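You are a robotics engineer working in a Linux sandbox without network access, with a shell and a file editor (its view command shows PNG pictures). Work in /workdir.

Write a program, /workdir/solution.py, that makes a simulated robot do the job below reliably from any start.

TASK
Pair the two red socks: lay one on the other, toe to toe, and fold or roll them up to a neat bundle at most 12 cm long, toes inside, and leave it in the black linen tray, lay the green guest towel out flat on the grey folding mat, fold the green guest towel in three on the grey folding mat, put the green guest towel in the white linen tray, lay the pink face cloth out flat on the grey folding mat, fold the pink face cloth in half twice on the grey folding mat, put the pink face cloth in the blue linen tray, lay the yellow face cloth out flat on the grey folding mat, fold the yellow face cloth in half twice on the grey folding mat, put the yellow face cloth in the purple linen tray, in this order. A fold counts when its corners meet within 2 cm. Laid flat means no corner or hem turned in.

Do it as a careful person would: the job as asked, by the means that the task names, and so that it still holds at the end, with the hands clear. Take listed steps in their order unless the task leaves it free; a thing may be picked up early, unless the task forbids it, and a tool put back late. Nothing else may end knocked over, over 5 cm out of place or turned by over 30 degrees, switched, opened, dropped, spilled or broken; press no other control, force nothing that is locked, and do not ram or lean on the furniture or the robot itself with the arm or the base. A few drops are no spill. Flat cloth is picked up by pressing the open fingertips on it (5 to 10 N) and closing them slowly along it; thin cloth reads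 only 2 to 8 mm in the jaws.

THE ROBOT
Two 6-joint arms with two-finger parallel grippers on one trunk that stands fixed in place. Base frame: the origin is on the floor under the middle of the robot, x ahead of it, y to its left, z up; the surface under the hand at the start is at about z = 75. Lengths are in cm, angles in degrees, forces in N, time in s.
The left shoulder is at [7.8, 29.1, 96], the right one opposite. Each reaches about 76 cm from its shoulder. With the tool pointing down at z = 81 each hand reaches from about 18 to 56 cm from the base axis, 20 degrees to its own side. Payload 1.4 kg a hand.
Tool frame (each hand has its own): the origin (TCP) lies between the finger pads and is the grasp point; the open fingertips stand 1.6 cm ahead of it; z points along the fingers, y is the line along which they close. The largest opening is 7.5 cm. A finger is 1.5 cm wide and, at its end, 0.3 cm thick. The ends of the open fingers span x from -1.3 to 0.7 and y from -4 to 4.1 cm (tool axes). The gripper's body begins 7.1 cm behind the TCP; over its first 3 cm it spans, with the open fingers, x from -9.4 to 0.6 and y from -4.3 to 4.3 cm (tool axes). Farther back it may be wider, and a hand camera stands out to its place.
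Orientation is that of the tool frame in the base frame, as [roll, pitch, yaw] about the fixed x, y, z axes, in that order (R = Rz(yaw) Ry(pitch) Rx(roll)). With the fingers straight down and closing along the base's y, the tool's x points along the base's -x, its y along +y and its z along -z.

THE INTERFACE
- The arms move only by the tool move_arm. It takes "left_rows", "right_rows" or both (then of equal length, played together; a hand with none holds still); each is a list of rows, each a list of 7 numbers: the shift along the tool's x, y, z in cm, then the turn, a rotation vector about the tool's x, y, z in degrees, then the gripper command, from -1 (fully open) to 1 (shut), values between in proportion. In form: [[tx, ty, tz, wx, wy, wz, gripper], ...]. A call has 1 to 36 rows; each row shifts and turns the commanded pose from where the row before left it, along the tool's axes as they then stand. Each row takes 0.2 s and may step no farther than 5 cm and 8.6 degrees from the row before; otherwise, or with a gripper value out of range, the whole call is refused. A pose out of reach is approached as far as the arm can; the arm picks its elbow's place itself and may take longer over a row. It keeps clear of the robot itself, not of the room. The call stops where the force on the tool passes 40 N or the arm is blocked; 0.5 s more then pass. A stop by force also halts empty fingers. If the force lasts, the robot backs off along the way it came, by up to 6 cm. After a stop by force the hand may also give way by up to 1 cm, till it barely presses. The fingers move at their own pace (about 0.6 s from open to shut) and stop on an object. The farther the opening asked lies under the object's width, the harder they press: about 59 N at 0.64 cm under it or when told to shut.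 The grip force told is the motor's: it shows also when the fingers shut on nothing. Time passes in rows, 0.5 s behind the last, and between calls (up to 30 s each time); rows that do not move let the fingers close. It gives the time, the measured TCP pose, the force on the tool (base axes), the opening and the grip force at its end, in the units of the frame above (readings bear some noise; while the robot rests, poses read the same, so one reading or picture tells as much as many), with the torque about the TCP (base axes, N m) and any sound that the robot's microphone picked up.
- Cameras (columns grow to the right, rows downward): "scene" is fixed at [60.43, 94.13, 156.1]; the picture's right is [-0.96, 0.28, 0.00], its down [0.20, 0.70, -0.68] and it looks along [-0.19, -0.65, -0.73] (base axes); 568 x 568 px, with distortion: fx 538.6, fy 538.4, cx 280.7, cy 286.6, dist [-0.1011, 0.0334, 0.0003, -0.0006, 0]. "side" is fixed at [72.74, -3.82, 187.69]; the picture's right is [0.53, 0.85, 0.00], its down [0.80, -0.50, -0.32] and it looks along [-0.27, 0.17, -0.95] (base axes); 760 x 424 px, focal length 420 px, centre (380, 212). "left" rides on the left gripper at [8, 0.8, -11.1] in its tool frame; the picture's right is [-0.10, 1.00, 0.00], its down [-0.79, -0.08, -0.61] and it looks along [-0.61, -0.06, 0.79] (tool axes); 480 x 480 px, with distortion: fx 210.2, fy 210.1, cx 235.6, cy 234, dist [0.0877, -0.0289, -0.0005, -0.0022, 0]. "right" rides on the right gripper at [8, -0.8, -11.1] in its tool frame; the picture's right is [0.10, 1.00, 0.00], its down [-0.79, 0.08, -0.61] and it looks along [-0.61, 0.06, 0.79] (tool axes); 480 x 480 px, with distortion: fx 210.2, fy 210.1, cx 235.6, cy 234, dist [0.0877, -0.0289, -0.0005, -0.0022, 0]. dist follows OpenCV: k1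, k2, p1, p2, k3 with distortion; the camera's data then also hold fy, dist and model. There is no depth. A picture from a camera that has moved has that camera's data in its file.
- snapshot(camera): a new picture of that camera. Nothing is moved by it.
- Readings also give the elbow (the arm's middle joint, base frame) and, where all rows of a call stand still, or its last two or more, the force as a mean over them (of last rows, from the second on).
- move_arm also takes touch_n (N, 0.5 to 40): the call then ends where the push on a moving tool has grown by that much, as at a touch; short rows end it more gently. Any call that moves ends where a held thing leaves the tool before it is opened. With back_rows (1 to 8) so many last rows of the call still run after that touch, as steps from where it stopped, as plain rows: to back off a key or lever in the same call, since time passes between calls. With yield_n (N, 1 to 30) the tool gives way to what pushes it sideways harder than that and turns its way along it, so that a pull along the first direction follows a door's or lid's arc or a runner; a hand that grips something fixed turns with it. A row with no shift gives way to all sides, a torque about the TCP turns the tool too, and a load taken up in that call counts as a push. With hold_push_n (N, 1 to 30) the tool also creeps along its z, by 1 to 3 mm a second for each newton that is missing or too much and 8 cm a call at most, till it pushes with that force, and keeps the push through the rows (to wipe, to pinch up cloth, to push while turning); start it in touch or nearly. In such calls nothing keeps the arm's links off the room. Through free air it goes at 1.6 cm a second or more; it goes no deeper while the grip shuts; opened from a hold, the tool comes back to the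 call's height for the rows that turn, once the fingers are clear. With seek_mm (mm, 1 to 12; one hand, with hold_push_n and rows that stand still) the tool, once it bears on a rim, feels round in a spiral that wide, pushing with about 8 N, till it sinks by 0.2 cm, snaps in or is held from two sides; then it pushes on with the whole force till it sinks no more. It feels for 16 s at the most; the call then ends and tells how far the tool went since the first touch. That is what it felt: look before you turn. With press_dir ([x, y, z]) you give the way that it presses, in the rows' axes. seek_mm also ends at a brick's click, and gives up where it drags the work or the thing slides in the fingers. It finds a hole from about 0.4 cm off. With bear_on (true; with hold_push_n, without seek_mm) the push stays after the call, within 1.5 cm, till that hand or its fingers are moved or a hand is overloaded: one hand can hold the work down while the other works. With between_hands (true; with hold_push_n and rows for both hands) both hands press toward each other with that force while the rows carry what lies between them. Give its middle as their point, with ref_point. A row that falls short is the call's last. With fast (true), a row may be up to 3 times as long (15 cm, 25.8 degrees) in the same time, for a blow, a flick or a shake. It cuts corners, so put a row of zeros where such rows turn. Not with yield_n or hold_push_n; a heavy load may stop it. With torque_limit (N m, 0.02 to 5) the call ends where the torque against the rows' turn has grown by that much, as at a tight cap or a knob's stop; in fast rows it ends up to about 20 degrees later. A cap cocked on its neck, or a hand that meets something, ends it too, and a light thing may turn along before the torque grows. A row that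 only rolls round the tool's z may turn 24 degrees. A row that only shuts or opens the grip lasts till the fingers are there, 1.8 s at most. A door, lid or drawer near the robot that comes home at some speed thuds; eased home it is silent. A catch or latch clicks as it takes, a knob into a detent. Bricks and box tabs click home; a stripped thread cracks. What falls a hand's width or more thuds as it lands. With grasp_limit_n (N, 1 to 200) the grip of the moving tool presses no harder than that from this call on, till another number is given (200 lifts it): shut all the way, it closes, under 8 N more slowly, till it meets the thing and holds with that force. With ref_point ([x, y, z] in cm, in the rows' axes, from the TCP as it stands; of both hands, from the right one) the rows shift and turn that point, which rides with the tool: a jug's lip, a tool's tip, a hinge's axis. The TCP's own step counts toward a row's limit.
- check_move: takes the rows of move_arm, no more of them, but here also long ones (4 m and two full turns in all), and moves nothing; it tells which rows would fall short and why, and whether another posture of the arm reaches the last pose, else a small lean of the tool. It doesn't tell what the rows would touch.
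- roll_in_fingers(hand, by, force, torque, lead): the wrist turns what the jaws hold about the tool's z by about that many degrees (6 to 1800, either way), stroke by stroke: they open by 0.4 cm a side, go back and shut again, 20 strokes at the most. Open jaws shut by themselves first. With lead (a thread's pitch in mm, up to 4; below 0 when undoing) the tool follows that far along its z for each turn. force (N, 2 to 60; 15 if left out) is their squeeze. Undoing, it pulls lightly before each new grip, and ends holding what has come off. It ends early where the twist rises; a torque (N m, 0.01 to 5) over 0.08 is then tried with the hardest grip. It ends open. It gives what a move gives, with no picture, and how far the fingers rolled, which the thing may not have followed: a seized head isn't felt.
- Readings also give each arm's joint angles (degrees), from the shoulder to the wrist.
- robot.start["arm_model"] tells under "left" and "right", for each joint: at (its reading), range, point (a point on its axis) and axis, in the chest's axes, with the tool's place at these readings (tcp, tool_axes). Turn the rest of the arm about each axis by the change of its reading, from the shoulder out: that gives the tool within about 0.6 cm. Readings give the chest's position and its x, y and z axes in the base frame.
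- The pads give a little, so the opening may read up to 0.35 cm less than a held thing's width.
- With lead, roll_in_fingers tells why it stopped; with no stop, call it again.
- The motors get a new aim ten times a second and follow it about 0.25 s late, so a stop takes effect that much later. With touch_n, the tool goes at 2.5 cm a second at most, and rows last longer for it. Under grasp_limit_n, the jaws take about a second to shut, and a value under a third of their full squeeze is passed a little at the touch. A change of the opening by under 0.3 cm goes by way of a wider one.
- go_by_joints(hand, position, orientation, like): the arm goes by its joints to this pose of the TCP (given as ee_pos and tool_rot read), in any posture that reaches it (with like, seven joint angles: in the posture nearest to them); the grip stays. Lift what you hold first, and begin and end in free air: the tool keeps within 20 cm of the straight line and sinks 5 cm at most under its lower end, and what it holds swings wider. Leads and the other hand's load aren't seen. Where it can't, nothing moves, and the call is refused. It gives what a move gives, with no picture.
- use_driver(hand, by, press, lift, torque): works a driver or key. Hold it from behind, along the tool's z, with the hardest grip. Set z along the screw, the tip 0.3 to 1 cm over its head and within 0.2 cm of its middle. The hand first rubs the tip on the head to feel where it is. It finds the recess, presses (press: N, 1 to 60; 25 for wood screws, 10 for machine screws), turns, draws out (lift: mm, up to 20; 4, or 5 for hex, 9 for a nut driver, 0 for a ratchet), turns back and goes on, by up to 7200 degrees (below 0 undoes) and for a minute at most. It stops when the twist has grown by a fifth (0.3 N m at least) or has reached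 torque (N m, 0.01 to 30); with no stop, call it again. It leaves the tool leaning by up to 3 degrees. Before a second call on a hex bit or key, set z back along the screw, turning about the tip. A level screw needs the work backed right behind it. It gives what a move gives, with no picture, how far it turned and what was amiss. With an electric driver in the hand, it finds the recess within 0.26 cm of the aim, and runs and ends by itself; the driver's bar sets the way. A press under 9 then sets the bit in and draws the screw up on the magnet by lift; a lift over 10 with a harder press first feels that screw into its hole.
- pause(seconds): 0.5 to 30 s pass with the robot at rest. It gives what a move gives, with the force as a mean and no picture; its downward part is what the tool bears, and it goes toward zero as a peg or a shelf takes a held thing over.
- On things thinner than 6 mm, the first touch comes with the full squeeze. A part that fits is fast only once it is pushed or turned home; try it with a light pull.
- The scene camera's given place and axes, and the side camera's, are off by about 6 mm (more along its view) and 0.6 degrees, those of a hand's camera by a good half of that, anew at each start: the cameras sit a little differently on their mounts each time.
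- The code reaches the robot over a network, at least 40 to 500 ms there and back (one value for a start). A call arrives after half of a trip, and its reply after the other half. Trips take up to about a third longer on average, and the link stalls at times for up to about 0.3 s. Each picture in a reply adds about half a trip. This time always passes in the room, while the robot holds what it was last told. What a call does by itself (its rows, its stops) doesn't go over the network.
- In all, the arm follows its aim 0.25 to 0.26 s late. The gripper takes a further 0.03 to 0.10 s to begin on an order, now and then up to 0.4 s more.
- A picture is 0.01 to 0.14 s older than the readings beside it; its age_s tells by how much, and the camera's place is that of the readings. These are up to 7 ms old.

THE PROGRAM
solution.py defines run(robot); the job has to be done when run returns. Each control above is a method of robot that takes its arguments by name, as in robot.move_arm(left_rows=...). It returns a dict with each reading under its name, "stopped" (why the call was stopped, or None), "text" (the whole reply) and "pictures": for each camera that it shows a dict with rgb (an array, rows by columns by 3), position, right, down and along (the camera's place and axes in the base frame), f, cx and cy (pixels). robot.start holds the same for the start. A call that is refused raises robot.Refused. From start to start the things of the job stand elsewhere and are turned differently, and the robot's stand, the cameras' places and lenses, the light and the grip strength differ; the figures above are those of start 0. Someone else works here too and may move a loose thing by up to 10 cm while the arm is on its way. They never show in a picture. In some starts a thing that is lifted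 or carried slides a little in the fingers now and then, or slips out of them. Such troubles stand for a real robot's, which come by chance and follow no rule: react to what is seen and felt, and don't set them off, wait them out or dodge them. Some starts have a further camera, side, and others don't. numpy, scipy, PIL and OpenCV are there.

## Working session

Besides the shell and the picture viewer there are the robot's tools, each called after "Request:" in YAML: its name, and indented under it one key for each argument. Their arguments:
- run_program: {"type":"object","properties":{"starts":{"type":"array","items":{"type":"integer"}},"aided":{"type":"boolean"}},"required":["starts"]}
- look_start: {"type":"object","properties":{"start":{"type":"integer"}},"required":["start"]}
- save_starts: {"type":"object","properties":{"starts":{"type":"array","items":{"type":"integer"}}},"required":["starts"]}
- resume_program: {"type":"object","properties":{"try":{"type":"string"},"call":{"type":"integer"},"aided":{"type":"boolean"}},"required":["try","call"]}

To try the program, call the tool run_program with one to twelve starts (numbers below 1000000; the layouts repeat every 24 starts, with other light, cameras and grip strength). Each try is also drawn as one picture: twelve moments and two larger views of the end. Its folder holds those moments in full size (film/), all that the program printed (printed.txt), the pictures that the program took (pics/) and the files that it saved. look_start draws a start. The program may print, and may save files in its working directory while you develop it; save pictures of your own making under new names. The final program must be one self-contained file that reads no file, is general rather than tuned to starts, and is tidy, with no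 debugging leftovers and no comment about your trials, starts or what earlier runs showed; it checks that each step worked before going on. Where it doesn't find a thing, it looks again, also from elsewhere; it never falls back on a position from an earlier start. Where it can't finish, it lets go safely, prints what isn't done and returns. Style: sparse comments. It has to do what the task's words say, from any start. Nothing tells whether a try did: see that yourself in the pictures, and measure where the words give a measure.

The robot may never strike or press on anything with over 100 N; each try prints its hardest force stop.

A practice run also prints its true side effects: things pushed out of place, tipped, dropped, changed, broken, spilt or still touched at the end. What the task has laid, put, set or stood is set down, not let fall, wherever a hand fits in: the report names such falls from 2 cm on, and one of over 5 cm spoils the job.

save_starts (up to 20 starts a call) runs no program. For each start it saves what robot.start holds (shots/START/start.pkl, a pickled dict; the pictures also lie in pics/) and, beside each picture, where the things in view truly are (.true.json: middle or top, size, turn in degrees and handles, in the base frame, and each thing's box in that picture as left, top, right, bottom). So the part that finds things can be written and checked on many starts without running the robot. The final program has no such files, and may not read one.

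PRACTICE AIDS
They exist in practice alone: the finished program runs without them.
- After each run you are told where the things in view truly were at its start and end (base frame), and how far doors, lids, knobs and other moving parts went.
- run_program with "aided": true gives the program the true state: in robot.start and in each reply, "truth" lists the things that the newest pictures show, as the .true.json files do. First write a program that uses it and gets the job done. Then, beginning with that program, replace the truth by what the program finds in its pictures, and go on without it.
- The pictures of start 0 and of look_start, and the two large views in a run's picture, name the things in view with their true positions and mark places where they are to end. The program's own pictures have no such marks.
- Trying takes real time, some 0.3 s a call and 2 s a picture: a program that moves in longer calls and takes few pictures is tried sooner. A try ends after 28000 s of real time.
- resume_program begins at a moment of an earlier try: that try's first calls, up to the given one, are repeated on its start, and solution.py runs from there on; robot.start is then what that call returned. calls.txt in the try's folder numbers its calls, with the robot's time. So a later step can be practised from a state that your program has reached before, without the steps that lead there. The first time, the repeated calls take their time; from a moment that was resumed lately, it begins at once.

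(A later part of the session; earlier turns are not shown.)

```bash
cd /workdir; cat src/a_base.py src/b_view.py src/c_world.py
```

```text
import functools
import itertools
import math
import re

import cv2
import numpy as np
from scipy import ndimage, spatial
from scipy.spatial.transform import Rotation

HANDS = ("left", "right")
SIDE = {"left": 1.0, "right": -1.0}
UP = np.array([0.0, 0.0, 1.0])
OPEN, SHUT = -1.0, 1.0


class Failed(Exception):
    """The job can't be finished."""


class Upset(Exception):
    """The piece didn't come out as it should and has to be begun again."""


# ---------------------------------------------------------------- geometry

def vec(*a):
    return np.array(a, float)


def norm(v):
    return float(np.linalg.norm(v))


def unit(v):
    return np.asarray(v, float) / (norm(v) + 1e-12)


def at(xy, z):
    return vec(xy[0], xy[1], z)


def perp(v):
    return vec(-v[1], v[0])


def heading(v):
    return math.degrees(math.atan2(v[1], v[0]))


def toward(deg):
    return vec(math.cos(math.radians(deg)), math.sin(math.radians(deg)))


def wrap(deg, period=360.0):
    return (deg + period / 2) % period - period / 2


def rot(rotvec_deg):
    return cv2.Rodrigues(np.radians(np.asarray(rotvec_deg, float)))[0]


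def rotvec(R):
    return np.degrees(Rotation.from_matrix(R).as_rotvec())


def tool_frame(yaw, lean=0.0):
    """Fingers down, camera looking along `yaw`; `lean` swings the fingers that way."""
    angles = np.stack(np.broadcast_arrays(yaw, -np.asarray(lean)), -1)
    return Rotation.from_euler("ZY", angles, degrees=True).as_matrix() * [-1, 1, -1]


def tipped(way, deg):
    """The turn that swings fingers that point down by `deg` toward the level direction `way`."""
    return Rotation.from_rotvec(raised(np.asarray(way)[..., ::-1] * [deg, -deg], 0.0), degrees=True).as_matrix()


def raised(pts, z):
    pts = np.asarray(pts, float)
    return np.concatenate([pts[..., :2], np.full(pts.shape[:-1] + (1,), z)], -1)


def rectangle(centre, yaw, size):
    u, v = toward(yaw) * size[0] / 2, toward(yaw + 90) * size[1] / 2
    return np.array([u + v, v - u, -u - v, u - v]) + centre


# ---------------------------------------------------------------- arm

SHOULDER_Z, UPPER, FORE, WRIST, FINGER, CRANK, TIP = 96.0, 26.4, (24.5, 6.0), 7.4, 16.63, 4.4, 1.6
LIMITS = np.array([[-145, 170], [-85, 115], [31, 172], [-85, 85], [5, 175], [-114, 114]], float)
PLATE = vec(15.4, 41.5, 85.5)  # how far the robot's base plate reaches in x, y and z

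# the hand as balls in tool axes: place, radius toward the robot's body, radius toward the other arm, lowest height
HAND_BALLS = np.array([(x, s * y, *rest) for x, y, *rest in (
    (0, 2.5, 0.5, 2.7, 1.7, 70), (-1, 3.5, -4, 4.0, 2.0, 77.3),
    (-1.8, 3.5, -8.6, 3.3, 1.7, 79.5), (-7, 3.5, -8.6, 4.7, 1.7, 79.5)) for s in (1, -1)]
    + [(-4.4, 0, -13, 4.2, 3.5, 81), (3, 0, -12, 2.4, 2.0, 79.5), (8, 0, -11.5, 2.9, 2.2, 79.7)])
LINK_RADII = (5.0, 4.8, 5.9, 3.8, 4.0, 5.0, 7.2, 5.2, 5.8, 4.8)
OUTER_RADII, RADII = np.r_[HAND_BALLS[:, 3], LINK_RADII], np.r_[HAND_BALLS[:, 4], LINK_RADII]


def arm_base(hand):
    return vec(6.0, 30.0 * SIDE[hand])


def forward(hand, q):
    """TCP, tool axes and the centres of the arm's balls, for one set of joint angles or many."""
    s, j = SIDE[hand], np.radians(q).T[..., None]
    az, lift, pitch = -s * j[0], j[1] + j[2] - math.pi / 2, j[1] + j[2] + j[3] - math.pi / 2
    out = np.concatenate([np.cos(az), np.sin(az), 0 * az], -1)
    shoulder = at(arm_base(hand), SHOULDER_Z) + 2 * out
    elbow = shoulder + UPPER * (np.sin(j[1]) * out + np.cos(j[1]) * UP)
    wrist = elbow + np.cos(lift) * (FORE[0] * out + FORE[1] * UP) + np.sin(lift) * (FORE[1] * out - FORE[0] * UP)
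    centre = wrist + WRIST * (np.cos(pitch) * out - np.sin(pitch) * UP)
    R = (Rotation.from_euler("ZYZ", np.concatenate([az, pitch, s * (j[4] - math.pi / 2)], -1))
         * Rotation.from_euler("XY", np.concatenate([-s * j[5], 0 * az + math.pi / 2], -1))).as_matrix()
    p = centre + R @ vec(CRANK, 0, FINGER)
    links = ([centre, centre + 4.5 * (np.sin(pitch) * out + np.cos(pitch) * UP)]
             + [wrist + t * (elbow - wrist) for t in (0, 0.25, 0.5, 0.75, 1)]
             + [shoulder + t * (elbow - shoulder) for t in (0.75, 0.25, 0.5)])
    return p, R, np.concatenate([p[..., None, :] + HAND_BALLS[:, :3] @ R.swapaxes(-1, -2), np.stack(links, -2)], -2)


def inverse(hand, p, R):
    """Joint angles with the elbow up, for one pose or many; beyond the arm's length the elbow overstretches."""
    s, fore = SIDE[hand], math.hypot(*FORE)
    (yx, yy, yz), (zx, zy, zz) = R[..., 1].T, R[..., 2].T
    cx, cy, cz = (p - FINGER * R[..., 2] - CRANK * R[..., 0] - at(arm_base(hand), SHOULDER_Z)).T
    az = np.arctan2(cy, cx)
    ca, sa = np.cos(az), np.sin(az)
    pitch, swing = np.arctan2(-zz, zx * ca + zy * sa), np.arcsin(0.999999 * (zy * ca - zx * sa))
    cp, sp = np.cos(pitch), np.sin(pitch)
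    r, h = np.hypot(cx, cy) - 2.0 - WRIST * cp, cz + WRIST * sp
    far = np.hypot(r, h)
    d = np.minimum(np.maximum(far, 2.0), UPPER + fore - 1e-3)
    q2 = np.arctan2(r, h) - np.arccos((UPPER ** 2 + d * d - fore ** 2) / (2 * UPPER * d))
    q3 = np.arccos((d * d - UPPER ** 2 - fore ** 2) / (2 * UPPER * fore)) + math.atan2(FORE[1], FORE[0])
    out = yx * ca + yy * sa
    roll = np.arctan2(out * sp + yz * cp, (yy * ca - yx * sa) * np.cos(swing) - (out * cp - yz * sp) * np.sin(swing))
    return np.degrees([-s * az, q2, q3 - 0.1 * (far - d), pitch - q2 - q3 + math.pi / 2,
                       math.pi / 2 + s * swing, -s * roll]).T


def body_gap(hand, pts):
    """Room left between the hand and the robot's plate, its mast or the upper arm."""
    own = pts[:, :len(HAND_BALLS)]
    over = np.abs(own) - PLATE
    gaps = [np.linalg.norm(np.maximum(over, 0), axis=-1) + np.minimum(over.max(-1), 0),
            np.linalg.norm(own[..., :2], axis=-1) - 5.0,
            np.linalg.norm(own - pts[:, -1:], axis=-1) - 4.5,
            np.linalg.norm(own - at(arm_base(hand), SHOULDER_Z - 2), axis=-1) - 6.0]
    return (np.min(gaps, 0) - HAND_BALLS[:, 3]).min(1)


def arm_gaps(a, b):
    """Room between the arms, for every pose of one with every pose of the other."""
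    d = spatial.distance.cdist(a.reshape(-1, 3), b.reshape(-1, 3)).reshape(len(a), len(RADII), len(b), len(RADII))
    return ((d - RADII[:, None, None]).min(1) - RADII).min(-1)
# ---------------------------------------------------------------- pictures

TABLE_Z, MAT_Z, RIM_Z = 75.0, 75.3, 78.0
MAT_SIZE = (34.0, 43.0)

# log(R/G), log(B/G) against the grey of the mat
TINTS = {"grey": (0.0, 0.0), "wood": (0.17, -0.30), "red": (0.85, -0.10), "green": (-0.36, -0.30),
         "pink": (0.43, 0.05), "yellow": (0.17, -0.76), "blue": (-0.28, 0.27), "purple": (0.21, 0.43)}
TINT_NAMES = list(TINTS)
TINT_TABLE = np.array(list(TINTS.values()), np.float32)
CLOTH_COLOURS = ("red", "green", "pink", "yellow")
# how well a log brightness, taken against the mat's, suits each kind of grey
GREYS = {"black": ((-0.45, -0.1), (1, -1)), "white": ((-1.0, -0.4, 0.0, 0.4), (-1, 0, 0.3, 1)),
         "grey": ((-0.7, -0.4, 0.25, 0.5), (-0.6, 1, 1, -0.6))}

# outlines of the two open fingers about their tips, in the left camera's picture
FINGER_OUTLINES = (((-23.6, 33.6), (-7.6, 10.8), (0, 0), (3.6, 4.8), (5, 17), (4.8, 40)),
                   ((-0.8, 37.6), (-2.8, 7.6), (0, 0), (7.2, 7.6), (17, 23.6), (33, 36)))
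FINGERTIPS = np.array([[0.75, -3.92, 1.6], [0.75, 3.92, 1.6]])


def sample(img, uv, outside=0.0):
    uv = np.asarray(uv, np.float32)
    flat = uv if uv.ndim == 3 else uv.reshape(1, -1, 2)
    out = cv2.remap(img, flat, None, cv2.INTER_LINEAR, borderValue=(outside,) * 4)
    return out.reshape(uv.shape[:-1] + img.shape[2:])


def nearest_tint(ch):
    d = ((ch[..., None, :2] - TINT_TABLE) ** 2).sum(-1)
    return d.argmin(-1), np.sqrt(d.min(-1))


class View:
    """A picture with its camera; R's columns are the picture's right, down and along."""

    def __init__(self, name, pic):
        self.name, self.rgb = name, np.ascontiguousarray(pic["rgb"])
        self.pos = np.array(pic["position"], float)
        u, _, vt = np.linalg.svd(np.array([pic["right"], pic["down"], pic["along"]], float).T)
        self.R = u @ vt
        self.K = np.array([[pic["f"], 0, pic["cx"]], [0, pic.get("fy", pic["f"]), pic["cy"]], [0, 0, 1]], float)
        self.dist = np.array(pic.get("dist", np.zeros(5)), float)
        a = np.log(cv2.GaussianBlur(self.rgb.astype(np.float32), (0, 0), 0.7) + 4)
        self.ch = np.dstack([a[..., 0] - a[..., 1], a[..., 2] - a[..., 1], a[..., 1]])
        self.free = np.ones(self.rgb.shape[:2], np.float32)

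    def project(self, pts):
        c = (np.asarray(pts, float) - self.pos) @ self.R
        depth = np.maximum(c[..., 2], 1e-3)
        x, y = c[..., 0] / depth, c[..., 1] / depth
        r2 = x * x + y * y
        k1, k2, p1, p2, k3 = self.dist
        f = 1 + r2 * (k1 + r2 * (k2 + r2 * k3))
        u = self.K[0, 0] * (x * f + 2 * p1 * x * y + p2 * (r2 + 2 * x * x)) + self.K[0, 2]
        v = self.K[1, 1] * (y * f + p1 * (r2 + 2 * y * y) + 2 * p2 * x * y) + self.K[1, 2]
        return np.where((r2 < 2.6)[..., None], np.stack([u, v], -1), -1e4)

    def ideal(self, uv):
        n = cv2.undistortPoints(np.asarray(uv, float).reshape(-1, 1, 2), self.K, self.dist).reshape(-1, 2)
        return np.c_[n, np.ones(len(n))]

    def on_plane(self, uv, z):
        d = self.ideal(uv) @ self.R.T
        return self.pos + d * ((z - self.pos[2]) / np.minimum(d[:, 2], -1e-3))[:, None]

    def balance(self, cast, places, first=False):
        """Takes colour cast and exposure out, judged by the mat and the wood around it; returns them."""
        uv = self.project(places)
        s = sample(self.ch, uv)[sample(self.free, uv) > 0.99]
        s = s[s[:, 2] > 3.5]
        if first and len(s):
            shifts = np.mgrid[-0.3:0.31:0.03, -0.45:0.46:0.03].reshape(2, -1).T
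            shares = [(spatial.distance.cdist(cast[:2] + shifts + tint, s[:, :2]) < 0.06).mean(1) for tint in TINT_TABLE[:2]]
            cast = cast + at(shifts[(np.sqrt(shares).sum(0) - 0.5 * np.linalg.norm(shifts, axis=1)).argmax()], 0)
        for reach in (0.2, 0.12, 0.08):
            kind, off = nearest_tint(s - cast)
            good = (kind < 2) & (off < reach)
            if good.sum() > 30:
                cast = np.median(s[good] - np.c_[TINT_TABLE[kind[good]], 0.15 * kind[good]], 0)
        self.ch -= cast
        return cast

    def fingertips(self, guesses):
        """Where the open fingers' tips stand in a hand's picture."""
        img, found = np.log(cv2.GaussianBlur(self.rgb.astype(np.float32), (0, 0), 0.7) + 8), []
        outlines = np.array(FINGER_OUTLINES, float)
        if self.name == "right":
            outlines = outlines[::-1, ::-1] * [-1, 1]
        shifts = np.mgrid[-14:14.1:0.5, -12:12.1:0.5].reshape(2, -1).T
        for guess, outline in zip(guesses, outlines):
            score = np.zeros(len(shifts))
            for a, b in zip(outline, outline[1:]):
                out = -perp(unit(b - a)) * 1.8
                pts = guess + shifts[:, None] + np.linspace(a, b, 6)[1:-1]
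                step = np.linalg.norm(sample(img, pts + out) - sample(img, pts - out), axis=-1)
                score += np.minimum(step, 0.9).sum(1)
            found.append(guess + shifts[score.argmax()])
        return np.array(found)

    def mat_edges(self, corners, reach):
        """Rows (side, ideal ray) where grey turns to wood within `reach` pixels of the mat's outline."""
        found, steps = [], np.arange(-reach - 6, reach + 7.0)
        for k in range(4):
            a, b = corners[k], corners[(k + 1) % 4]
            pts, along = np.linspace(a, b, 34)[2:-2], unit(b - a)
            uv = self.project(pts)
            t = self.project(pts + 0.1 * along) - uv
            n = np.c_[-t[:, 1], t[:, 0]] / (np.linalg.norm(t, axis=1)[:, None] + 1e-9)
            n *= np.sign(((self.project(pts - 0.1 * at(perp(along), 0)) - uv) * n).sum(1))[:, None]
            grid = uv[:, None] + steps[None, :, None] * n[:, None]
            s, free = sample(self.ch, grid), sample(self.free, grid) > 0.99
            w, off = (s[..., 0] * 0.17 - s[..., 1] * 0.3) / 0.119, np.abs(s[..., 0] * 0.3 + s[..., 1] * 0.17) / 0.345
            grey = free & (np.abs(w) < 0.4) & (off < 0.08) & (np.abs(s[..., 2] + 0.15) < 0.7)
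            wood = free & (w > 0.55) & (w < 1.6) & (off < 0.1) & (s[..., 2] > -1.0)
            hit = (w[:, 6:-6] < 0.5) & (w[:, 7:-5] >= 0.5) & wood[:, 8:-4] & wood[:, 9:-3]
            for j in range(5):
                hit &= grey[:, j:j - 12]
            for i in np.flatnonzero(hit.any(1)):
                j = 6 + min(np.flatnonzero(hit[i]), key=lambda j: abs(steps[j + 6]))
                found.append([k, *(uv[i] + n[i] * (steps[j] + (0.5 - w[i, j]) / (w[i, j + 1] - w[i, j])))])
        found = np.array(found).reshape(-1, 3)
        return np.c_[found[:, 0], self.ideal(found[:, 1:])] if len(found) else np.zeros((0, 4))
# ---------------------------------------------------------------- calibration

PLAIN_CAST = vec(0.0, 0.0, 4.4)


class World:
    """Running estimate of the mat's place and of how joints and cameras differ from their readings."""

    SLOT = {"left": 3, "right": 18, "scene": 33, "side": 39}

    def __init__(self):
        arm = [1, 1, 1, 3, 2.5, 2.5] + [0.8, 1.2, 0.8] + [0.3] * 3 + [0.35] * 3
        fixed = [0.6] * 3 + [0.5] * 3
        self.x = np.zeros(45)
        self.info = np.diag(1 / np.array([4, 4, 4] + arm * 2 + fixed * 2, float) ** 2)
        self.cast, self.fixed = {}, set()

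    def mat(self, x=None, shrink=0.0):
        x = self.x if x is None else x
        return rectangle(x[:2], x[2], np.array(MAT_SIZE) - 2 * shrink)

    def bias(self, hand, q, x=None):
        x = (self.x if x is None else x)[self.SLOT[hand]:]
        j = np.radians(q).T
        a, b, c = j[1], j[1] + j[2] - math.radians(104), j[1] + j[2] + j[3] - math.pi / 2
        load = [0.8 * np.sin(a) + 0.5 * np.cos(b) - 0.6, np.cos(b) + 0.3 * np.cos(c) - 0.9, np.cos(c)]
        d = np.zeros_like(q) + x[:6]
        d[..., 1:4] += x[6:9] * np.array(load).T
        return d

    def true_pose(self, hand, read, x=None):
        q = inverse(hand, *read)
        return forward(hand, q + self.bias(hand, q, x))[:2]

    def read_joints(self, hand, p, R):
        q = inverse(hand, p, R)
        return q - self.bias(hand, q - self.bias(hand, q))

    def camera(self, name, given, read, x):
        """True place and axes of a camera; x may end in six numbers for this picture's own error."""
        i = self.SLOT[name]
        if name not in HANDS:
            return given[0] + x[i:i + 3], rot(x[i + 3:i + 6]) @ given[1]
        p, R = self.true_pose(name, read, x)
        if len(x) > 45:
            p, R = p + x[45:48], rot(x[48:51]) @ R
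        return (p + R @ (read[1].T @ (given[0] - read[0]) + x[i + 9:i + 12]),
                R @ rot(x[i + 12:i + 15]) @ read[1].T @ given[1])

    def place(self, view, read=None, tips=False, own=True):
        """Puts the picture's camera where it truly is, and learns from it."""
        name, given = view.name, (view.pos, view.R)
        view.pos, view.R = self.camera(name, given, read, self.x)
        spread = (np.mgrid[-16:32:1.5, -30:30:1.5].reshape(2, -1).T @ rot([0, 0, self.x[2]])[:2, :2].T) + self.x[:2]
        first = name not in self.cast
        self.cast[name] = view.balance(self.cast.get(name, self.cast.get("scene", PLAIN_CAST)), raised(spread, MAT_Z), first)
        if name in self.fixed:
            return view
        seen = None
        if tips:
            guess = (FINGERTIPS @ read[1].T + read[0] - given[0]) @ given[1] @ view.R.T + view.pos
            seen = view.ideal(view.fingertips(view.project(guess)))[:, :2]
        own_info = np.diag(1 / np.array([0.25] * 3 + [0.45] * 3) ** 2)
        prior, x0 = np.block([[self.info, np.zeros((45, 6))], [np.zeros((6, 45)), own_info]]), np.r_[self.x, np.zeros(6)]
        i = self.SLOT[name]
        used = [0, 1, 2] + (list(range(i, i + 15)) + list(range(45, 51)) if name in HANDS else list(range(i, i + 6)))
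        f, x = view.K[0, 0], x0.copy()

        def misfit(x, edges):
            pos, R = self.camera(name, given, read, x)
            c = raised(self.mat(x), MAT_Z) - pos
            n = (np.cross(c, np.roll(c, -1, 0)) @ R)[edges[:, 0].astype(int)]
            r = f * (n * edges[:, 1:]).sum(1) / np.linalg.norm(n[:, :2], axis=1) / 1.5
            if seen is None:
                return r
            mount = x[i + 9:i + 15]
            c = (FINGERTIPS - read[1].T @ (given[0] - read[0]) - mount[:3]) @ rot(mount[3:]) @ read[1].T @ given[1]
            return np.r_[r, f * (c[:, :2] / c[:, 2:] - seen).ravel() / 1.2]

        H = prior
        for reach, scales in ((38 if first else 14, (20, 6, 2)), (5, (1, 1))):
            edges = view.mat_edges(raised(self.mat(x), MAT_Z), reach)
            if len(edges) < 8:
                break
            for scale in scales:
                r = misfit(x, edges)
                J = np.zeros((len(r), 51))
                for k in used:
                    J[:, k] = (misfit(x + 1e-3 * np.eye(51)[k], edges) - r) / 1e-3
                w = 1 / (1 + (r / scale) ** 2)
                H = prior + J.T @ (J * w[:, None])
                x = x - np.linalg.solve(H, J.T @ (w * r) + prior @ (x - x0))
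            view.pos, view.R = self.camera(name, given, read, x)
        view.edges = np.bincount(edges[:, 0].astype(int), minlength=4)
        self.x = x[:45]
        self.info = H[:45, :45] - H[:45, 45:] @ np.linalg.solve(H[45:, 45:], H[45:, :45])
        view.pos, view.R = self.camera(name, given, read, x if own else self.x)
        if name not in HANDS and (view.edges > 6).sum() >= 3:
            self.fixed.add(name)
        return view

    def find_mat(self, views):
        """First guess at the mat: the grey rectangle that has wood around it."""
        for view in views:
            view.balance(PLAIN_CAST, raised(np.mgrid[20:70:2, -45:45:2].reshape(2, -1).T, MAT_Z), True)
        patch = Patch(views, "grey", vec(40, 0), 70, MAT_Z, 0.5)
        score, place, yaw = patch.fit_rectangle(MAT_SIZE, range(-20, 21, 2), 0.4)
        self.x[:3] = *place, yaw
        return score
```

```bash
cd /workdir; cat src/e_see.py; cat tools/fake.py
```

```text
# ---------------------------------------------------------------- shapes

CLOTH_Z = 75.7
STEP = 0.25  # spacing of an outline's points


def cross(a, b):
    return a[..., 0] * b[..., 1] - a[..., 1] * b[..., 0]


def line_through(pts):
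    mid = pts.mean(0)
    along = np.linalg.svd(pts - mid, full_matrices=False)[2][0]
    return mid, along * (1 if along @ (pts[-1] - pts[0]) >= 0 else -1)


def meeting(a, b):
    return a[0] + a[1] * cross(b[0] - a[0], b[1]) / (cross(a[1], b[1]) + 1e-9)


def likeness(ch, colour):
    """1 at the colour, -1 at any other; cloth says nothing about the mat or tray under it."""
    own = TINT_TABLE[TINT_NAMES.index("grey" if colour in GREYS else colour)]
    ways = [own - t for t in TINT_TABLE if (t != own).any()]
    like = np.clip(np.min([1 + (ch[..., :2] - own) @ w * (2 / (w @ w)) for w in ways], 0), -1, 1)
    if colour in GREYS:
        like = np.minimum(like, np.interp(ch[..., 2], *GREYS[colour]))
    if colour in CLOTH_COLOURS:
        return like
    return like * ~np.isin(nearest_tint(ch)[0], [TINT_NAMES.index(name) for name in CLOTH_COLOURS])


class Patch:
    """A square of the table from above: over 0 where it has the colour, under 0 where not, 0 where unseen."""

    def __init__(self, views, colour, centre, half, z=CLOTH_Z, cell=0.2):
        self.origin, self.cell, self.views, self.colour, self.z = centre - half, cell, views, colour, z
        grid = raised(self.origin + cell * np.indices((round(2 * half / cell) + 1,) * 2).transpose(1, 2, 0), z)
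        total, shade, weight = np.zeros((3,) + grid.shape[:2])
        for view in views:
            uv = view.project(grid)
            ch = sample(view.ch, uv)
            w = (sample(view.free, uv) > 0.99) * (view.K[0, 0] * (view.pos[2] - z) / ((grid - view.pos) ** 2).sum(-1)) ** 6
            total, shade, weight = total + w * likeness(ch, colour), shade + w * ch[..., 2], weight + w
        self.seen = weight > 0
        self.value, self.shade = ((a / np.maximum(weight, 1e-12)).astype(np.float32) for a in (total, shade))

    def at(self, pts, layer=None):
        return sample(self.value if layer is None else layer, ((pts - self.origin) / self.cell)[..., ::-1])

    def outlines(self, least=12.0):
        """The pieces of that colour, largest first."""
        disc = cv2.getStructuringElement(cv2.MORPH_ELLIPSE, (3, 3))
        mask = cv2.morphologyEx((cv2.GaussianBlur(self.value, (0, 0), 0.6) > 0.02).astype(np.uint8), cv2.MORPH_OPEN, disc)
        labels, count = ndimage.label(mask)
        sizes = np.bincount(labels.ravel())[1:] * self.cell ** 2
        return [Outline(self, ndimage.binary_fill_holes(labels == k + 1)) for k in np.argsort(-sizes) if sizes[k] > least]

    def fit_rectangle(self, size, yaws, middle=0.15):
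        """Score up to 1, centre and yaw of the rectangle whose border parts the colour best from the rest."""
        n, best = math.ceil((math.hypot(*size) / 2 + 2) / self.cell), (-2.0,)
        grid = self.cell * (np.indices((2 * n + 1,) * 2).transpose(1, 2, 0) - n)
        for yaw in yaws:
            out = (np.abs(grid @ rot([0, 0, yaw])[:2, :2]) - np.divide(size, 2)).max(-1)
            kernel = np.interp(out, (-2.5, -1.5, -0.2, 0.2, 1.2, 2.0), (middle, 1, 1, -1, -1, 0)).astype(np.float32)
            score = cv2.filter2D(self.value, -1, kernel / np.abs(kernel).sum(), borderType=cv2.BORDER_CONSTANT)
            place = self.origin + self.cell * np.array(np.unravel_index(score.argmax(), score.shape))
            best = max(best, (float(score.max()), place, yaw), key=lambda b: b[0])
        return best

    def shift_to(self, close, point, radius=4.5, reach=3.0):
        """How far what lies around `point` has moved in a closer look, and how much is then left unexplained."""
        around = np.mgrid[-radius:radius + 0.1:0.3, -radius:radius + 0.1:0.3].reshape(2, -1).T
        around = around[np.linalg.norm(around, axis=1) < radius] + point
        shifts = np.mgrid[-reach:reach + 0.01:0.15, -reach:reach + 0.01:0.15].reshape(2, -1).T
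        now, before = np.clip(2 * close.at(around), -1, 1), np.clip(2 * self.at(around - shifts[:, None]), -1, 1)
        off = (np.abs(now) * (now - before) ** 2).sum(1) / (4 * np.abs(now).sum() + 1e-6)
        k = (off + 0.006 * (shifts ** 2).sum(1)).argmin()
        return shifts[k], off[k]


class Corner:
    """A point where an outline turns sharply outward."""

    def __init__(self, outline, i):
        P = np.roll(outline.pts, -i, 0)
        lines = [line_through(side) for side in (P[-3:-13:-1], P[3:13])]
        apex = meeting(*lines)
        self.point = P[0] + (apex - P[0]) * min(1.0, 0.3 / (norm(apex - P[0]) + 1e-6))
        self.out = heading(lines[1][1]) + (heading(lines[0][1]) - heading(lines[1][1])) % 360 / 2 + 180
        self.angle = (heading(P[-6] - P[0]) - heading(P[6] - P[0])) % 360
        self.run = min(STEP * int(np.argmax(np.r_[np.abs(cross(way[3:60] - mid, along)) > 0.5, True]))
                       for way, (mid, along) in zip((P[::-1], P), lines))
        near = outline.cells[np.linalg.norm(outline.cells - self.point, axis=1) < 3.5]
        near = near[outline.distance(near) > 0.4]
        self.ripple = float(outline.patch.at(near, outline.patch.shade).std()) if len(near) > 6 else 0.3

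    def chance(self, expected):
        """Of being one of the cloth's own corners: those are sharp, smooth, straight-sided and where they were left."""
        off = min((norm(self.point - p) for p in expected), default=99.0)
        odds = (3.06 * math.exp(-(off / 3) ** 2) - 1.75 * np.clip(self.angle - 92, 0, 70) / 20
                - 0.87 * math.log(self.ripple + 0.02) + 1.06 * math.log(self.run + 1) - 1.7)
        return 1 / (1 + math.exp(-odds))


class Outline:
    """The border of a piece, counter-clockwise."""

    def __init__(self, patch, mask):
        self.patch, self.cells = patch, patch.origin + patch.cell * np.argwhere(mask)
        self.area, self.centre = len(self.cells) * patch.cell ** 2, self.cells.mean(0)
        hidden = np.pad(~patch.seen, 1, constant_values=True)
        self.hidden = patch.origin + patch.cell * np.argwhere(mask & ndimage.binary_dilation(hidden, iterations=2)[1:-1, 1:-1])
        ring = max(cv2.findContours(mask.astype(np.uint8), cv2.RETR_EXTERNAL, cv2.CHAIN_APPROX_NONE)[0], key=len)
        ring = ndimage.gaussian_filter1d(patch.origin + patch.cell * ring[:, 0, ::-1], 1.0, axis=0, mode="wrap")
        ring = ring[::1 if cross(ring, np.roll(ring, -1, 0)).sum() > 0 else -1]
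        ring = np.r_[ring, ring[:1]]
        run = np.r_[0, np.cumsum(np.linalg.norm(np.diff(ring, axis=0), axis=1))]
        marks = np.linspace(0, run[-1], max(48, round(run[-1] / STEP)), endpoint=False)
        self.pts = np.stack([np.interp(marks, run, ring[:, k]) for k in range(2)], 1)

    def corners(self):
        P, turn = self.pts, 0
        for k in (4, 9):
            a, b = P - np.roll(P, k, 0), np.roll(P, -k, 0) - P
            turn = turn + np.degrees(np.arctan2(cross(a, b), (a * b).sum(1))) / 2
        peaks = np.flatnonzero((turn == ndimage.maximum_filter1d(turn, 13, mode="wrap")) & (turn > 30))
        return [Corner(self, i) for i in peaks]

    def distance(self, pts):
        return np.linalg.norm(np.asarray(pts)[..., None, :] - self.pts, axis=-1).min(-1)

    def length(self):
        return max(cv2.minAreaRect(self.pts.astype(np.float32))[1])

    def quad(self):
        """The four straight sides that fit best, as corners counter-clockwise."""
        (x, y), size, yaw = cv2.minAreaRect(self.pts.astype(np.float32))
        corners = rectangle(vec(x, y), yaw, size)
        for reach in (2.0, 0.7):
            lines = []
            for a, b in zip(corners, np.roll(corners, -1, 0)):
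                along, rel = unit(b - a), self.pts - a
                t = rel @ along / (norm(b - a) + 1e-6)
                near = (t > 0.08) & (t < 0.92) & (np.abs(cross(along, rel)) < reach)
                line = line_through(self.pts[near][np.argsort(t[near])]) if near.sum() > 0.4 * norm(b - a) / STEP > 2 else None
                lines.append(line or (a, along))
            corners = np.array([meeting(lines[k - 1], lines[k]) for k in range(4)])
        return corners

    def misfit(self, corners):
        """How far the outline strays from a polygon."""
        return float(self.distance(np.linspace(corners, np.roll(corners, -1, 0), 25, endpoint=False)).max())


def sides(corners):
    return np.linalg.norm(np.roll(corners, -1, 0) - corners, axis=1)


def outward(corners):
    """The outward normal of each side."""
    return (np.roll(corners, -1, 0) - corners)[:, ::-1] * [1, -1] / sides(corners)[:, None]


def side_facing(corners, way):
    return int((outward(corners) @ way).argmax())


def off_square(corners, size):
    """How far a quad's sides and diagonals are from those of a rectangle of that size."""
    lengths = min(np.abs(np.roll(sides(corners), k) - np.tile(size, 2)).max() for k in (0, 1))
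    return max(lengths, abs(norm(corners[0] - corners[2]) - norm(corners[1] - corners[3])) / 2)


class Sock:
    """A flat sock: the middles of toe, bend and cuff, and the ways that foot and leg point."""

    def __init__(self, outline):
        self.outline, P, cells = outline, outline.pts, outline.cells
        span = np.linalg.norm(P[:, None] - P, axis=-1)
        i, j = np.unravel_index(span.argmax(), span.shape)
        chord, mid = unit(P[j] - P[i]), (P[i] + P[j]) / 2

        def beyond(point, way):
            t = (cells - point) @ way
            return cells[t > min(2.8, np.quantile(t, 0.8))]

        limbs = [beyond(mid, s * chord) for s in (1, -1)]
        for _ in range(2):
            lines = [line_through(limb) for limb in limbs]
            lines = [(m, way * np.sign(way @ (m - mid))) for m, way in lines]
            self.bend = meeting(*lines) if abs(cross(lines[0][1], lines[1][1])) > 0.25 else outline.centre
            limbs = [beyond(self.bend, way) for _, way in lines]
        ends = []
        for limb, (m, way) in zip(limbs, lines):
            t = (limb - m) @ way
            last = limb[t > t.max() - 3].mean(0)
            ends.append(((t > t.max() - 1.3).sum(), last + way * (t.max() - (last - m) @ way), way))
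        (_, self.toe, self.foot), (_, self.cuff, self.leg) = sorted(ends, key=lambda e: e[0])
        self.length = norm(self.toe - self.bend) + norm(self.cuff - self.bend)


class Tray:
    def __init__(self, colour, size):
        self.colour, self.size, self.centre, self.yaw = colour, size, None, 0.0

    def locate(self, views, centre, half):
        """Score, centre and yaw; only the tray's footprint has its colour at the heights of both rim and table."""
        rim, foot = (Patch(views, self.colour, centre, half, z, 0.5 if half > 40 else 0.25) for z in (RIM_Z, TABLE_Z + 0.3))
        rim.value = np.minimum(rim.value, foot.value)
        rim.value[:max(0, round((PLATE[0] - rim.origin[0]) / rim.cell))] = 0
        yaw = rim.fit_rectangle(self.size, range(-90, 90, 6) if self.size[0] != self.size[1] else range(-45, 45, 6))[2]
        return rim.fit_rectangle(self.size, yaw + np.arange(-4, 5.0))

    def update(self, views, least=0.3):
        """Looks for the tray around its last place; False if it isn't seen there."""
        score, *place = self.locate(views, self.centre, max(self.size) / 2 + 13)
        if score > least:
            self.centre, self.yaw = place
        return score > least

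    def corners(self, grow=0.0):
        return rectangle(self.centre, self.yaw, np.add(self.size, 2 * grow))

    def beyond(self, pts):
        """How far points lie outside the rim; below 0 inside."""
        return (np.abs((pts - self.centre) @ rot([0, 0, self.yaw])[:2, :2]) - np.divide(self.size, 2)).max(-1)
"""dry run of solution.py against a kinematic stand-in with paper-like cloth, to catch crashes"""
import sys,os,json,pickle,time,numpy as np,cv2
from scipy.spatial.transform import Rotation
s=int(sys.argv[1]); G={}
os.system(f'rm -rf /tmp/dry_start{s}'); os.makedirs(f'/tmp/dry_start{s}',exist_ok=True); os.chdir(f'/tmp/dry_start{s}')
exec(open('/workdir/solution.py').read(),G)
H=G['HANDS']; unit=G['unit']; toward=G['toward']
def rgb(t,g=130): t=G['TINTS'][t] if isinstance(t,str) else t; return [min(255,(g+4)*np.exp(t[0])-4),g,min(255,(g+4)*np.exp(t[1])-4)]
def fill(poly):
    lo=poly.min(0)-1; m=np.zeros((400,400),np.uint8); cv2.fillPoly(m,[np.round((poly-lo)/0.15).astype(np.int32)],1)
    return np.argwhere(m)[:,::-1]*0.15+lo
class Fake:
    class Refused(Exception): pass
    def __init__(self):
        self.start=d=pickle.load(open(f'/workdir/shots/{s}/start.pkl','rb'))
        self.T=T=json.load(open(f'/workdir/shots/{s}/pics/000_scene.true.json'))['things']
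        self.P={h:(np.array(d[h+'_ee_pos']),Rotation.from_euler('xyz',d[h+'_tool_rot'],degrees=True).as_matrix()) for h in H}; self.t=0; self.d=dict(d)
        self.C=[]; self.hold={}; self.rays={}
        for t in T:
            if 'own_corners' not in t: continue
            oc=np.array(t['own_corners'])[:,:2]; c=np.array(t['corners'])[:,:2]
            if 'sock' in t['name']:
                n=np.array(t['neck'][:2]); toe=oc[0]; f=unit(oc[1]-oc[0]); w=np.array([f[1],-f[0]])
                poly=np.array([toe+w*2,toe+f*3+w*4,oc[1],oc[2],oc[3],n,toe+f*2-w*1.5])
            else: poly=cv2.convexHull(oc.astype(np.float32))[:,0].astype(float)
            self.C.append(dict(t=t,pts=np.r_[oc,fill(poly)],col=t['name'].split()[0]))
        self.mat=[t for t in T if 'mat' in t['name']][0]
        for n in d['pictures']: d['pictures'][n]=self.render(n)
        d['truth']=self.truth()
    def truth(self):
        for c in self.C: c['t']['own_corners']=np.c_[c['pts'][:4],[75.6]*4].tolist()
        return json.loads(json.dumps(self.T))
    def tip(self,h): p,R=self.P[h]; return (p+1.6*R[:,2])
    def move_arm(self,**kw):
        r=dict(self.d); r['text']='time_s'; r['pictures']={}; r['stopped']=None; rel={}
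        for h in H:
            for row in kw.get(h+'_rows',[]):
                p,R=self.P[h]; k=3 if kw.get('fast') else 1
                assert np.linalg.norm(row[:3])<=5*k and np.linalg.norm(row[3:6])<=8.6*k and -1<=row[6]<=1
                p=p+R@row[:3]; R=R@G['rot'](row[3:6]); self.P[h]=p,R; tp=self.tip(h)
                if row[6]>0.85 and h not in self.hold and tp[2]<77:
                    d=[np.linalg.norm(c['pts']-tp[:2],axis=1).min() for c in self.C]; ks=[k for k in range(len(d)) if d[k]<1.5]
                    if ks: self.hold[h]=(ks,tp,G['heading'](R[:2,1]))
                if row[6]<0.85 and h in self.hold: rel[h]=self.hold.pop(h)+(tp,G['heading'](R[:2,1]))
                r[h+'_finger_gap']=max(0.5*(h in self.hold),(1-row[6])*3.75); r[h+'_gripper_force']=9.0*(row[6]>0.85)
                q=G['inverse'](h,p,R); sl=np.minimum(q-G['LIMITS'][:,0],G['LIMITS'][:,1]-q).min()
                if sl<-4: print('slack',h,sl.round(),p.round(0),self.t)
            p,R=self.P[h]; r[h+'_ee_pos']=p; r[h+'_tool_rot']=Rotation.from_matrix(R).as_euler('xyz',degrees=True)
        if rel: self.release(list(rel.values()))
        self.t+=0.8+0.2*max(len(v) for k,v in kw.items() if k.endswith('_rows') and isinstance(v,list)); r['time_s']=self.t; self.d=r; r['truth']=self.truth()
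        return r
    def release(self,rel):
        a=np.mean([x[1][:2] for x in rel],0); b=np.mean([x[3][:2] for x in rel],0)
        f=sys._getframe(); names={}
        while f: names[f.f_code.co_name]=f.f_locals; f=f.f_back
        for k in rel[0][0]:
            c=self.C[k]; P=c['pts']
            if 'pinch' in names: continue
            if 'turn_over' in names and any(np.linalg.norm(g.spot.haul) for g in names['turn_over']['grips'].values()):
                gs=list(names['turn_over']['grips'].values()); a=np.mean([g.spot.point for g in gs],0)+gs[0].spot.haul; P=P+gs[0].spot.haul; u=unit(b-a); t=(P-(a+b)/2)@u; c['pts']=P-2*np.minimum(t,0)[:,None]*u
            elif 'lay_doubled' in names:
                n=names['lay_doubled']; q=G['rectangle'](n['far']-[13.3,0],np.random.uniform(-2,2),(26.6,25.2)); c['pts']=np.r_[q[[0]],q[[0,3]]-[14,0],q[[3]],fill(q)]
            elif 'spread' in names:
                size=(25.2,39.3) if c['col']=='green' else (24.5,24.5)
                q=G['rectangle'](b+[size[0]/2-2,0],np.random.uniform(-3,3),size); c['pts']=np.r_[q,fill(q)]
            elif 'drape' in names and c['col']!='red':
                t=names['drape']['tail']; u=unit(b-t); n=G['perp'](u); q=np.array([t,(t+b)/2+8*n,b+2*u,(t+b)/2-6*n]); c['pts']=np.r_[q,fill(q)]
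            elif 'turn_over' in names:
                u=unit(b-a); a=a-u*0+np.mean([g.spot.point-g.tip[:2] for g in names['turn_over']['grips'].values()],0); t=(P-(a+b)/2)@u; c['pts']=P-2*np.minimum(t,0)[:,None]*u
            else:
                th=rel[0][4]-rel[0][2] if len(rel)==1 else G['heading'](rel[0][3]-rel[1][3])-G['heading'](rel[0][1]-rel[1][1])
                gs=[names[n]['grips'] for n in('spread','lay_in','stack') if n in names]
                if gs: a=np.mean([g.spot.point for g in gs[0].values()],0)
                c['pts']=(P-a)@G['rot']([0,0,th])[:2,:2].T+b
    def render(self,camera):
        p=dict(self.start['pictures'][camera])
        if camera in self.P:
            p0=np.array(self.start[camera+'_ee_pos']); R0=Rotation.from_euler('xyz',self.start[camera+'_tool_rot'],degrees=True).as_matrix(); q,R=self.P[camera]; D=R@R0.T
            p['position']=q+D@(p['position']-p0)
            for k in ('right','down','along'): p[k]=D@p[k]
        v=G['View'](camera,p); h,w=p['rgb'].shape[:2]
        if camera not in self.rays: self.rays[camera]=v.ideal(np.indices((w,h)).T.reshape(-1,2))
        d=self.rays[camera]@v.R.T; xy=(v.pos+d*((75.4-v.pos[2])/np.minimum(d[:,2],-1e-3))[:,None])[:,:2]
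        tex=np.zeros((1200,700,3),np.uint8); tex[:]=rgb('wood'); pix=lambda x:np.round((x-[-10,-100])/0.16).astype(np.int32)
        cv2.fillPoly(tex,[pix(G['rectangle'](np.array(self.mat['top'][:2]),self.mat['yaw'],self.mat['size']))],rgb('grey'))
        for t in self.T:
            if t['name'].startswith('linen'):
                col={'sock':rgb('grey',25),'towel':rgb('grey',220),'pink':rgb('blue'),'yellow':rgb('purple',90)}[t['name'].split()[1]]
                cv2.fillPoly(tex,[pix(G['rectangle'](np.array(t['top'][:2]),t['yaw'],np.array(t['size'])+0.6))],col)
        for c in self.C:
            m=np.zeros(tex.shape[:2],np.uint8); q=np.clip(pix(c['pts']),0,[699,1199]); m[q[:,1],q[:,0]]=1
            tex[cv2.morphologyEx(m,cv2.MORPH_CLOSE,np.ones((3,3),np.uint8))>0]=rgb(c['col'],70 if c['col']=='red' else 130)
        p['rgb']=cv2.remap(tex,((xy-[-10,-100])/0.16).reshape(h,w,2).astype(np.float32),None,cv2.INTER_LINEAR)
        return p
    def snapshot(self,camera):
        self.t+=0.4
        return {'pictures':{camera:self.render(camera)},'text':'','truth':self.truth(),'time_s':self.t}
if __name__=='__main__':
    G['View'].fingertips=lambda self,g:g; G['CYCLES']=int(os.environ.get('CYCLES',2)); G['LAST']=float(os.environ.get('LAST',0))
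    t0=time.process_time(); G['run'](Fake()); L=[l[:150] for l in open('say.txt').read().split('\n') if any(w in l for w in (sys.argv[2].split(',') if len(sys.argv)>2 else ['PLAN','UPSET','DONE','FAIL','Error','END','ABORT','stack','Failed']))]; print('\n'.join(L[:60])); print('cpu',time.process_time()-t0)
```

```bash
cd /workdir; export OMP_NUM_THREADS=1; cat /tmp/vd.py; python3 /tmp/vd.py 2>&1 | cut -c1-150 | head -120; cat /tmp/rp.py; grep -h "DONE socks" runs/041_*/say.txt
```

```text
import glob,json,numpy as np,sys
np.set_printoptions(precision=1,suppress=True,linewidth=200)
for stage in ('half','quarter','part','third','stowed'):
    rows=[]
    for run in sorted(glob.glob('/workdir/runs/0*_start*')):
        if run.split('/')[-1][:3]<'039': continue
        try: R=[json.loads(l) for l in open(run+'/res.jsonl')]
        except Exception: continue
        for r in R:
            if r['what']==stage and r.get('err') is not None:
                q=np.array(r['quad']); s=np.linalg.norm(q-np.roll(q,1,0),axis=1); o=np.sort(s); dg=abs(np.linalg.norm(q[0]-q[2])-np.linalg.norm(q[1]-q[3]))
                rows.append([r['err'],r['misfit'],*o,dg,'towel' in r['name']])
    a=np.array(sorted(rows)); print(stage,'err misfit sides diag')
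    for x in a: print(' '.join('%.1f'%v for v in x[:-1]),'T'*int(x[-1]),end=' | ')
    print()
half err misfit sides diag
1.1 0.8 12.2 12.8 24.9 25.5 1.0  | 1.1 0.7 12.4 12.6 25.3 25.4 1.3  | 1.4 1.0 12.3 12.4 25.1 25.6 1.3  | 1.5 1.2 12.2 12.2 25.2 25.2 1.0  | 1.5 0.6 12
quarter err misfit sides diag
1.6 0.6 11.7 12.3 12.6 13.1 0.1  | 1.6 1.0 11.9 12.9 13.1 13.2 0.4  | 1.7 0.8 11.5 12.6 12.7 13.0 0.3  | 1.8 0.4 12.0 12.7 12.9 13.4 0.3  | 1.8 0.9 12
part err misfit sides diag
1.0 0.6 24.8 26.2 26.2 26.2 1.5 T | 1.0 0.9 25.0 26.2 26.3 26.3 1.9 T | 1.1 0.5 24.5 25.4 26.1 27.6 0.9 T | 1.1 0.7 24.7 26.2 26.3 26.9 0.4 T | 1.1 0.
third err misfit sides diag
1.6 0.6 12.9 13.3 25.7 26.6 0.1 T | 1.6 0.5 13.0 13.3 26.5 26.6 0.4 T | 2.3 0.6 12.3 12.4 25.8 26.4 1.0 T | 2.6 0.9 13.1 13.6 25.8 26.2 0.3 T | 2.8 0.
stowed err misfit sides diag
1.0 0.5 11.7 11.9 12.7 12.8 0.7  | 1.4 0.8 11.8 12.5 12.8 12.8 0.2  | 1.6 0.8 11.8 12.2 12.7 13.7 0.2  | 1.8 0.9 12.2 12.3 13.4 13.7 0.8  | 2.0 0.7 11
import sys,glob,json,pickle,re,numpy as np
np.set_printoptions(precision=1,suppress=True,linewidth=200)
G={}
src=''.join(open(f'/workdir/src/{n}.py').read()+'\n' for n in 'a_base b_view c_world d_rig e_see f_hands g_cloth h_fold i_socks j_job'.split())
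exec(src,G); globals().update({k:v for k,v in G.items() if not k.startswith('__')})
class R:
    def __init__(s): s.start=pickle.load(open('/workdir/shots/0/start.pkl','rb'))
    def vary(s,n,*o,**k): return o[0]
    def __getattr__(s,n): return lambda *a,**k:None
def setup(run,k):
    f=Valet(R()); d=pickle.load(open(glob.glob(run+'/v/%03d_*.pkl'%k)[0],'rb')); f.world.x[:3]=d['mat']
    l=open(run+'/say.txt').readline()
    T=d['T']; off=d['mat'][:2]-np.array(T['grey folding mat']['top'][:2])
    for c,n in {'black':'linen sock','white':'linen towel','blue':'linen pink','purple':'linen yellow'}.items():
        if n in T: f.trays[c].centre=np.array(T[n]['top'][:2])+off; f.trays[c].yaw=T[n]['yaw']+90*(c=='white')
    return f,d
if __name__=='__main__':
  for p in sys.argv[1:]:
    for run in sorted(glob.glob('/workdir/runs/%s_start*'%p)):
        try: Rr=[json.loads(l) for l in open(run+'/res.jsonl')]
        except Exception: continue
        for r in Rr:
            if r['what']=='part' and r['err']<4:
                f,d=setup(run,r['k']); quad=np.array(r['quad']); crease=np.array(r['way'])
                k=side_facing(quad,-crease); a,b,c,dd=np.roll(quad,-k,0); goals=np.array([dd,c])+outward(quad)[k]*0.4
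                cost,grips,out=f.plan_fold(quad,k,goals)
                c1=f.plan_pinch({h:g.spot for h,g in grips.items()})[0]; c2=f.route(arcs(grips,1.2,0.6,3))[0]
                print(r['no'],'mat',d['mat'][:3],'a',a,'b',b,'goals',goals[0],goals[1],'cost %.1f pinch %.1f route %.1f'%(cost,c1,c2),{h[0]:(g.spot.point,round(g.spot.turn/2)) for h,g in grips.items()},'tray room',f.tray_room(np.array([a,b])))
[#18 65/356] DONE socks
[#28 86/434] DONE socks
[#18 61/354] DONE socks
[#18 60/318] DONE socks
[#18 56/310] DONE socks
[#18 61/448] DONE socks
[#18 59/327] DONE socks
[#18 56/304] DONE socks
[#18 59/311] DONE socks
[#18 57/323] DONE socks
```

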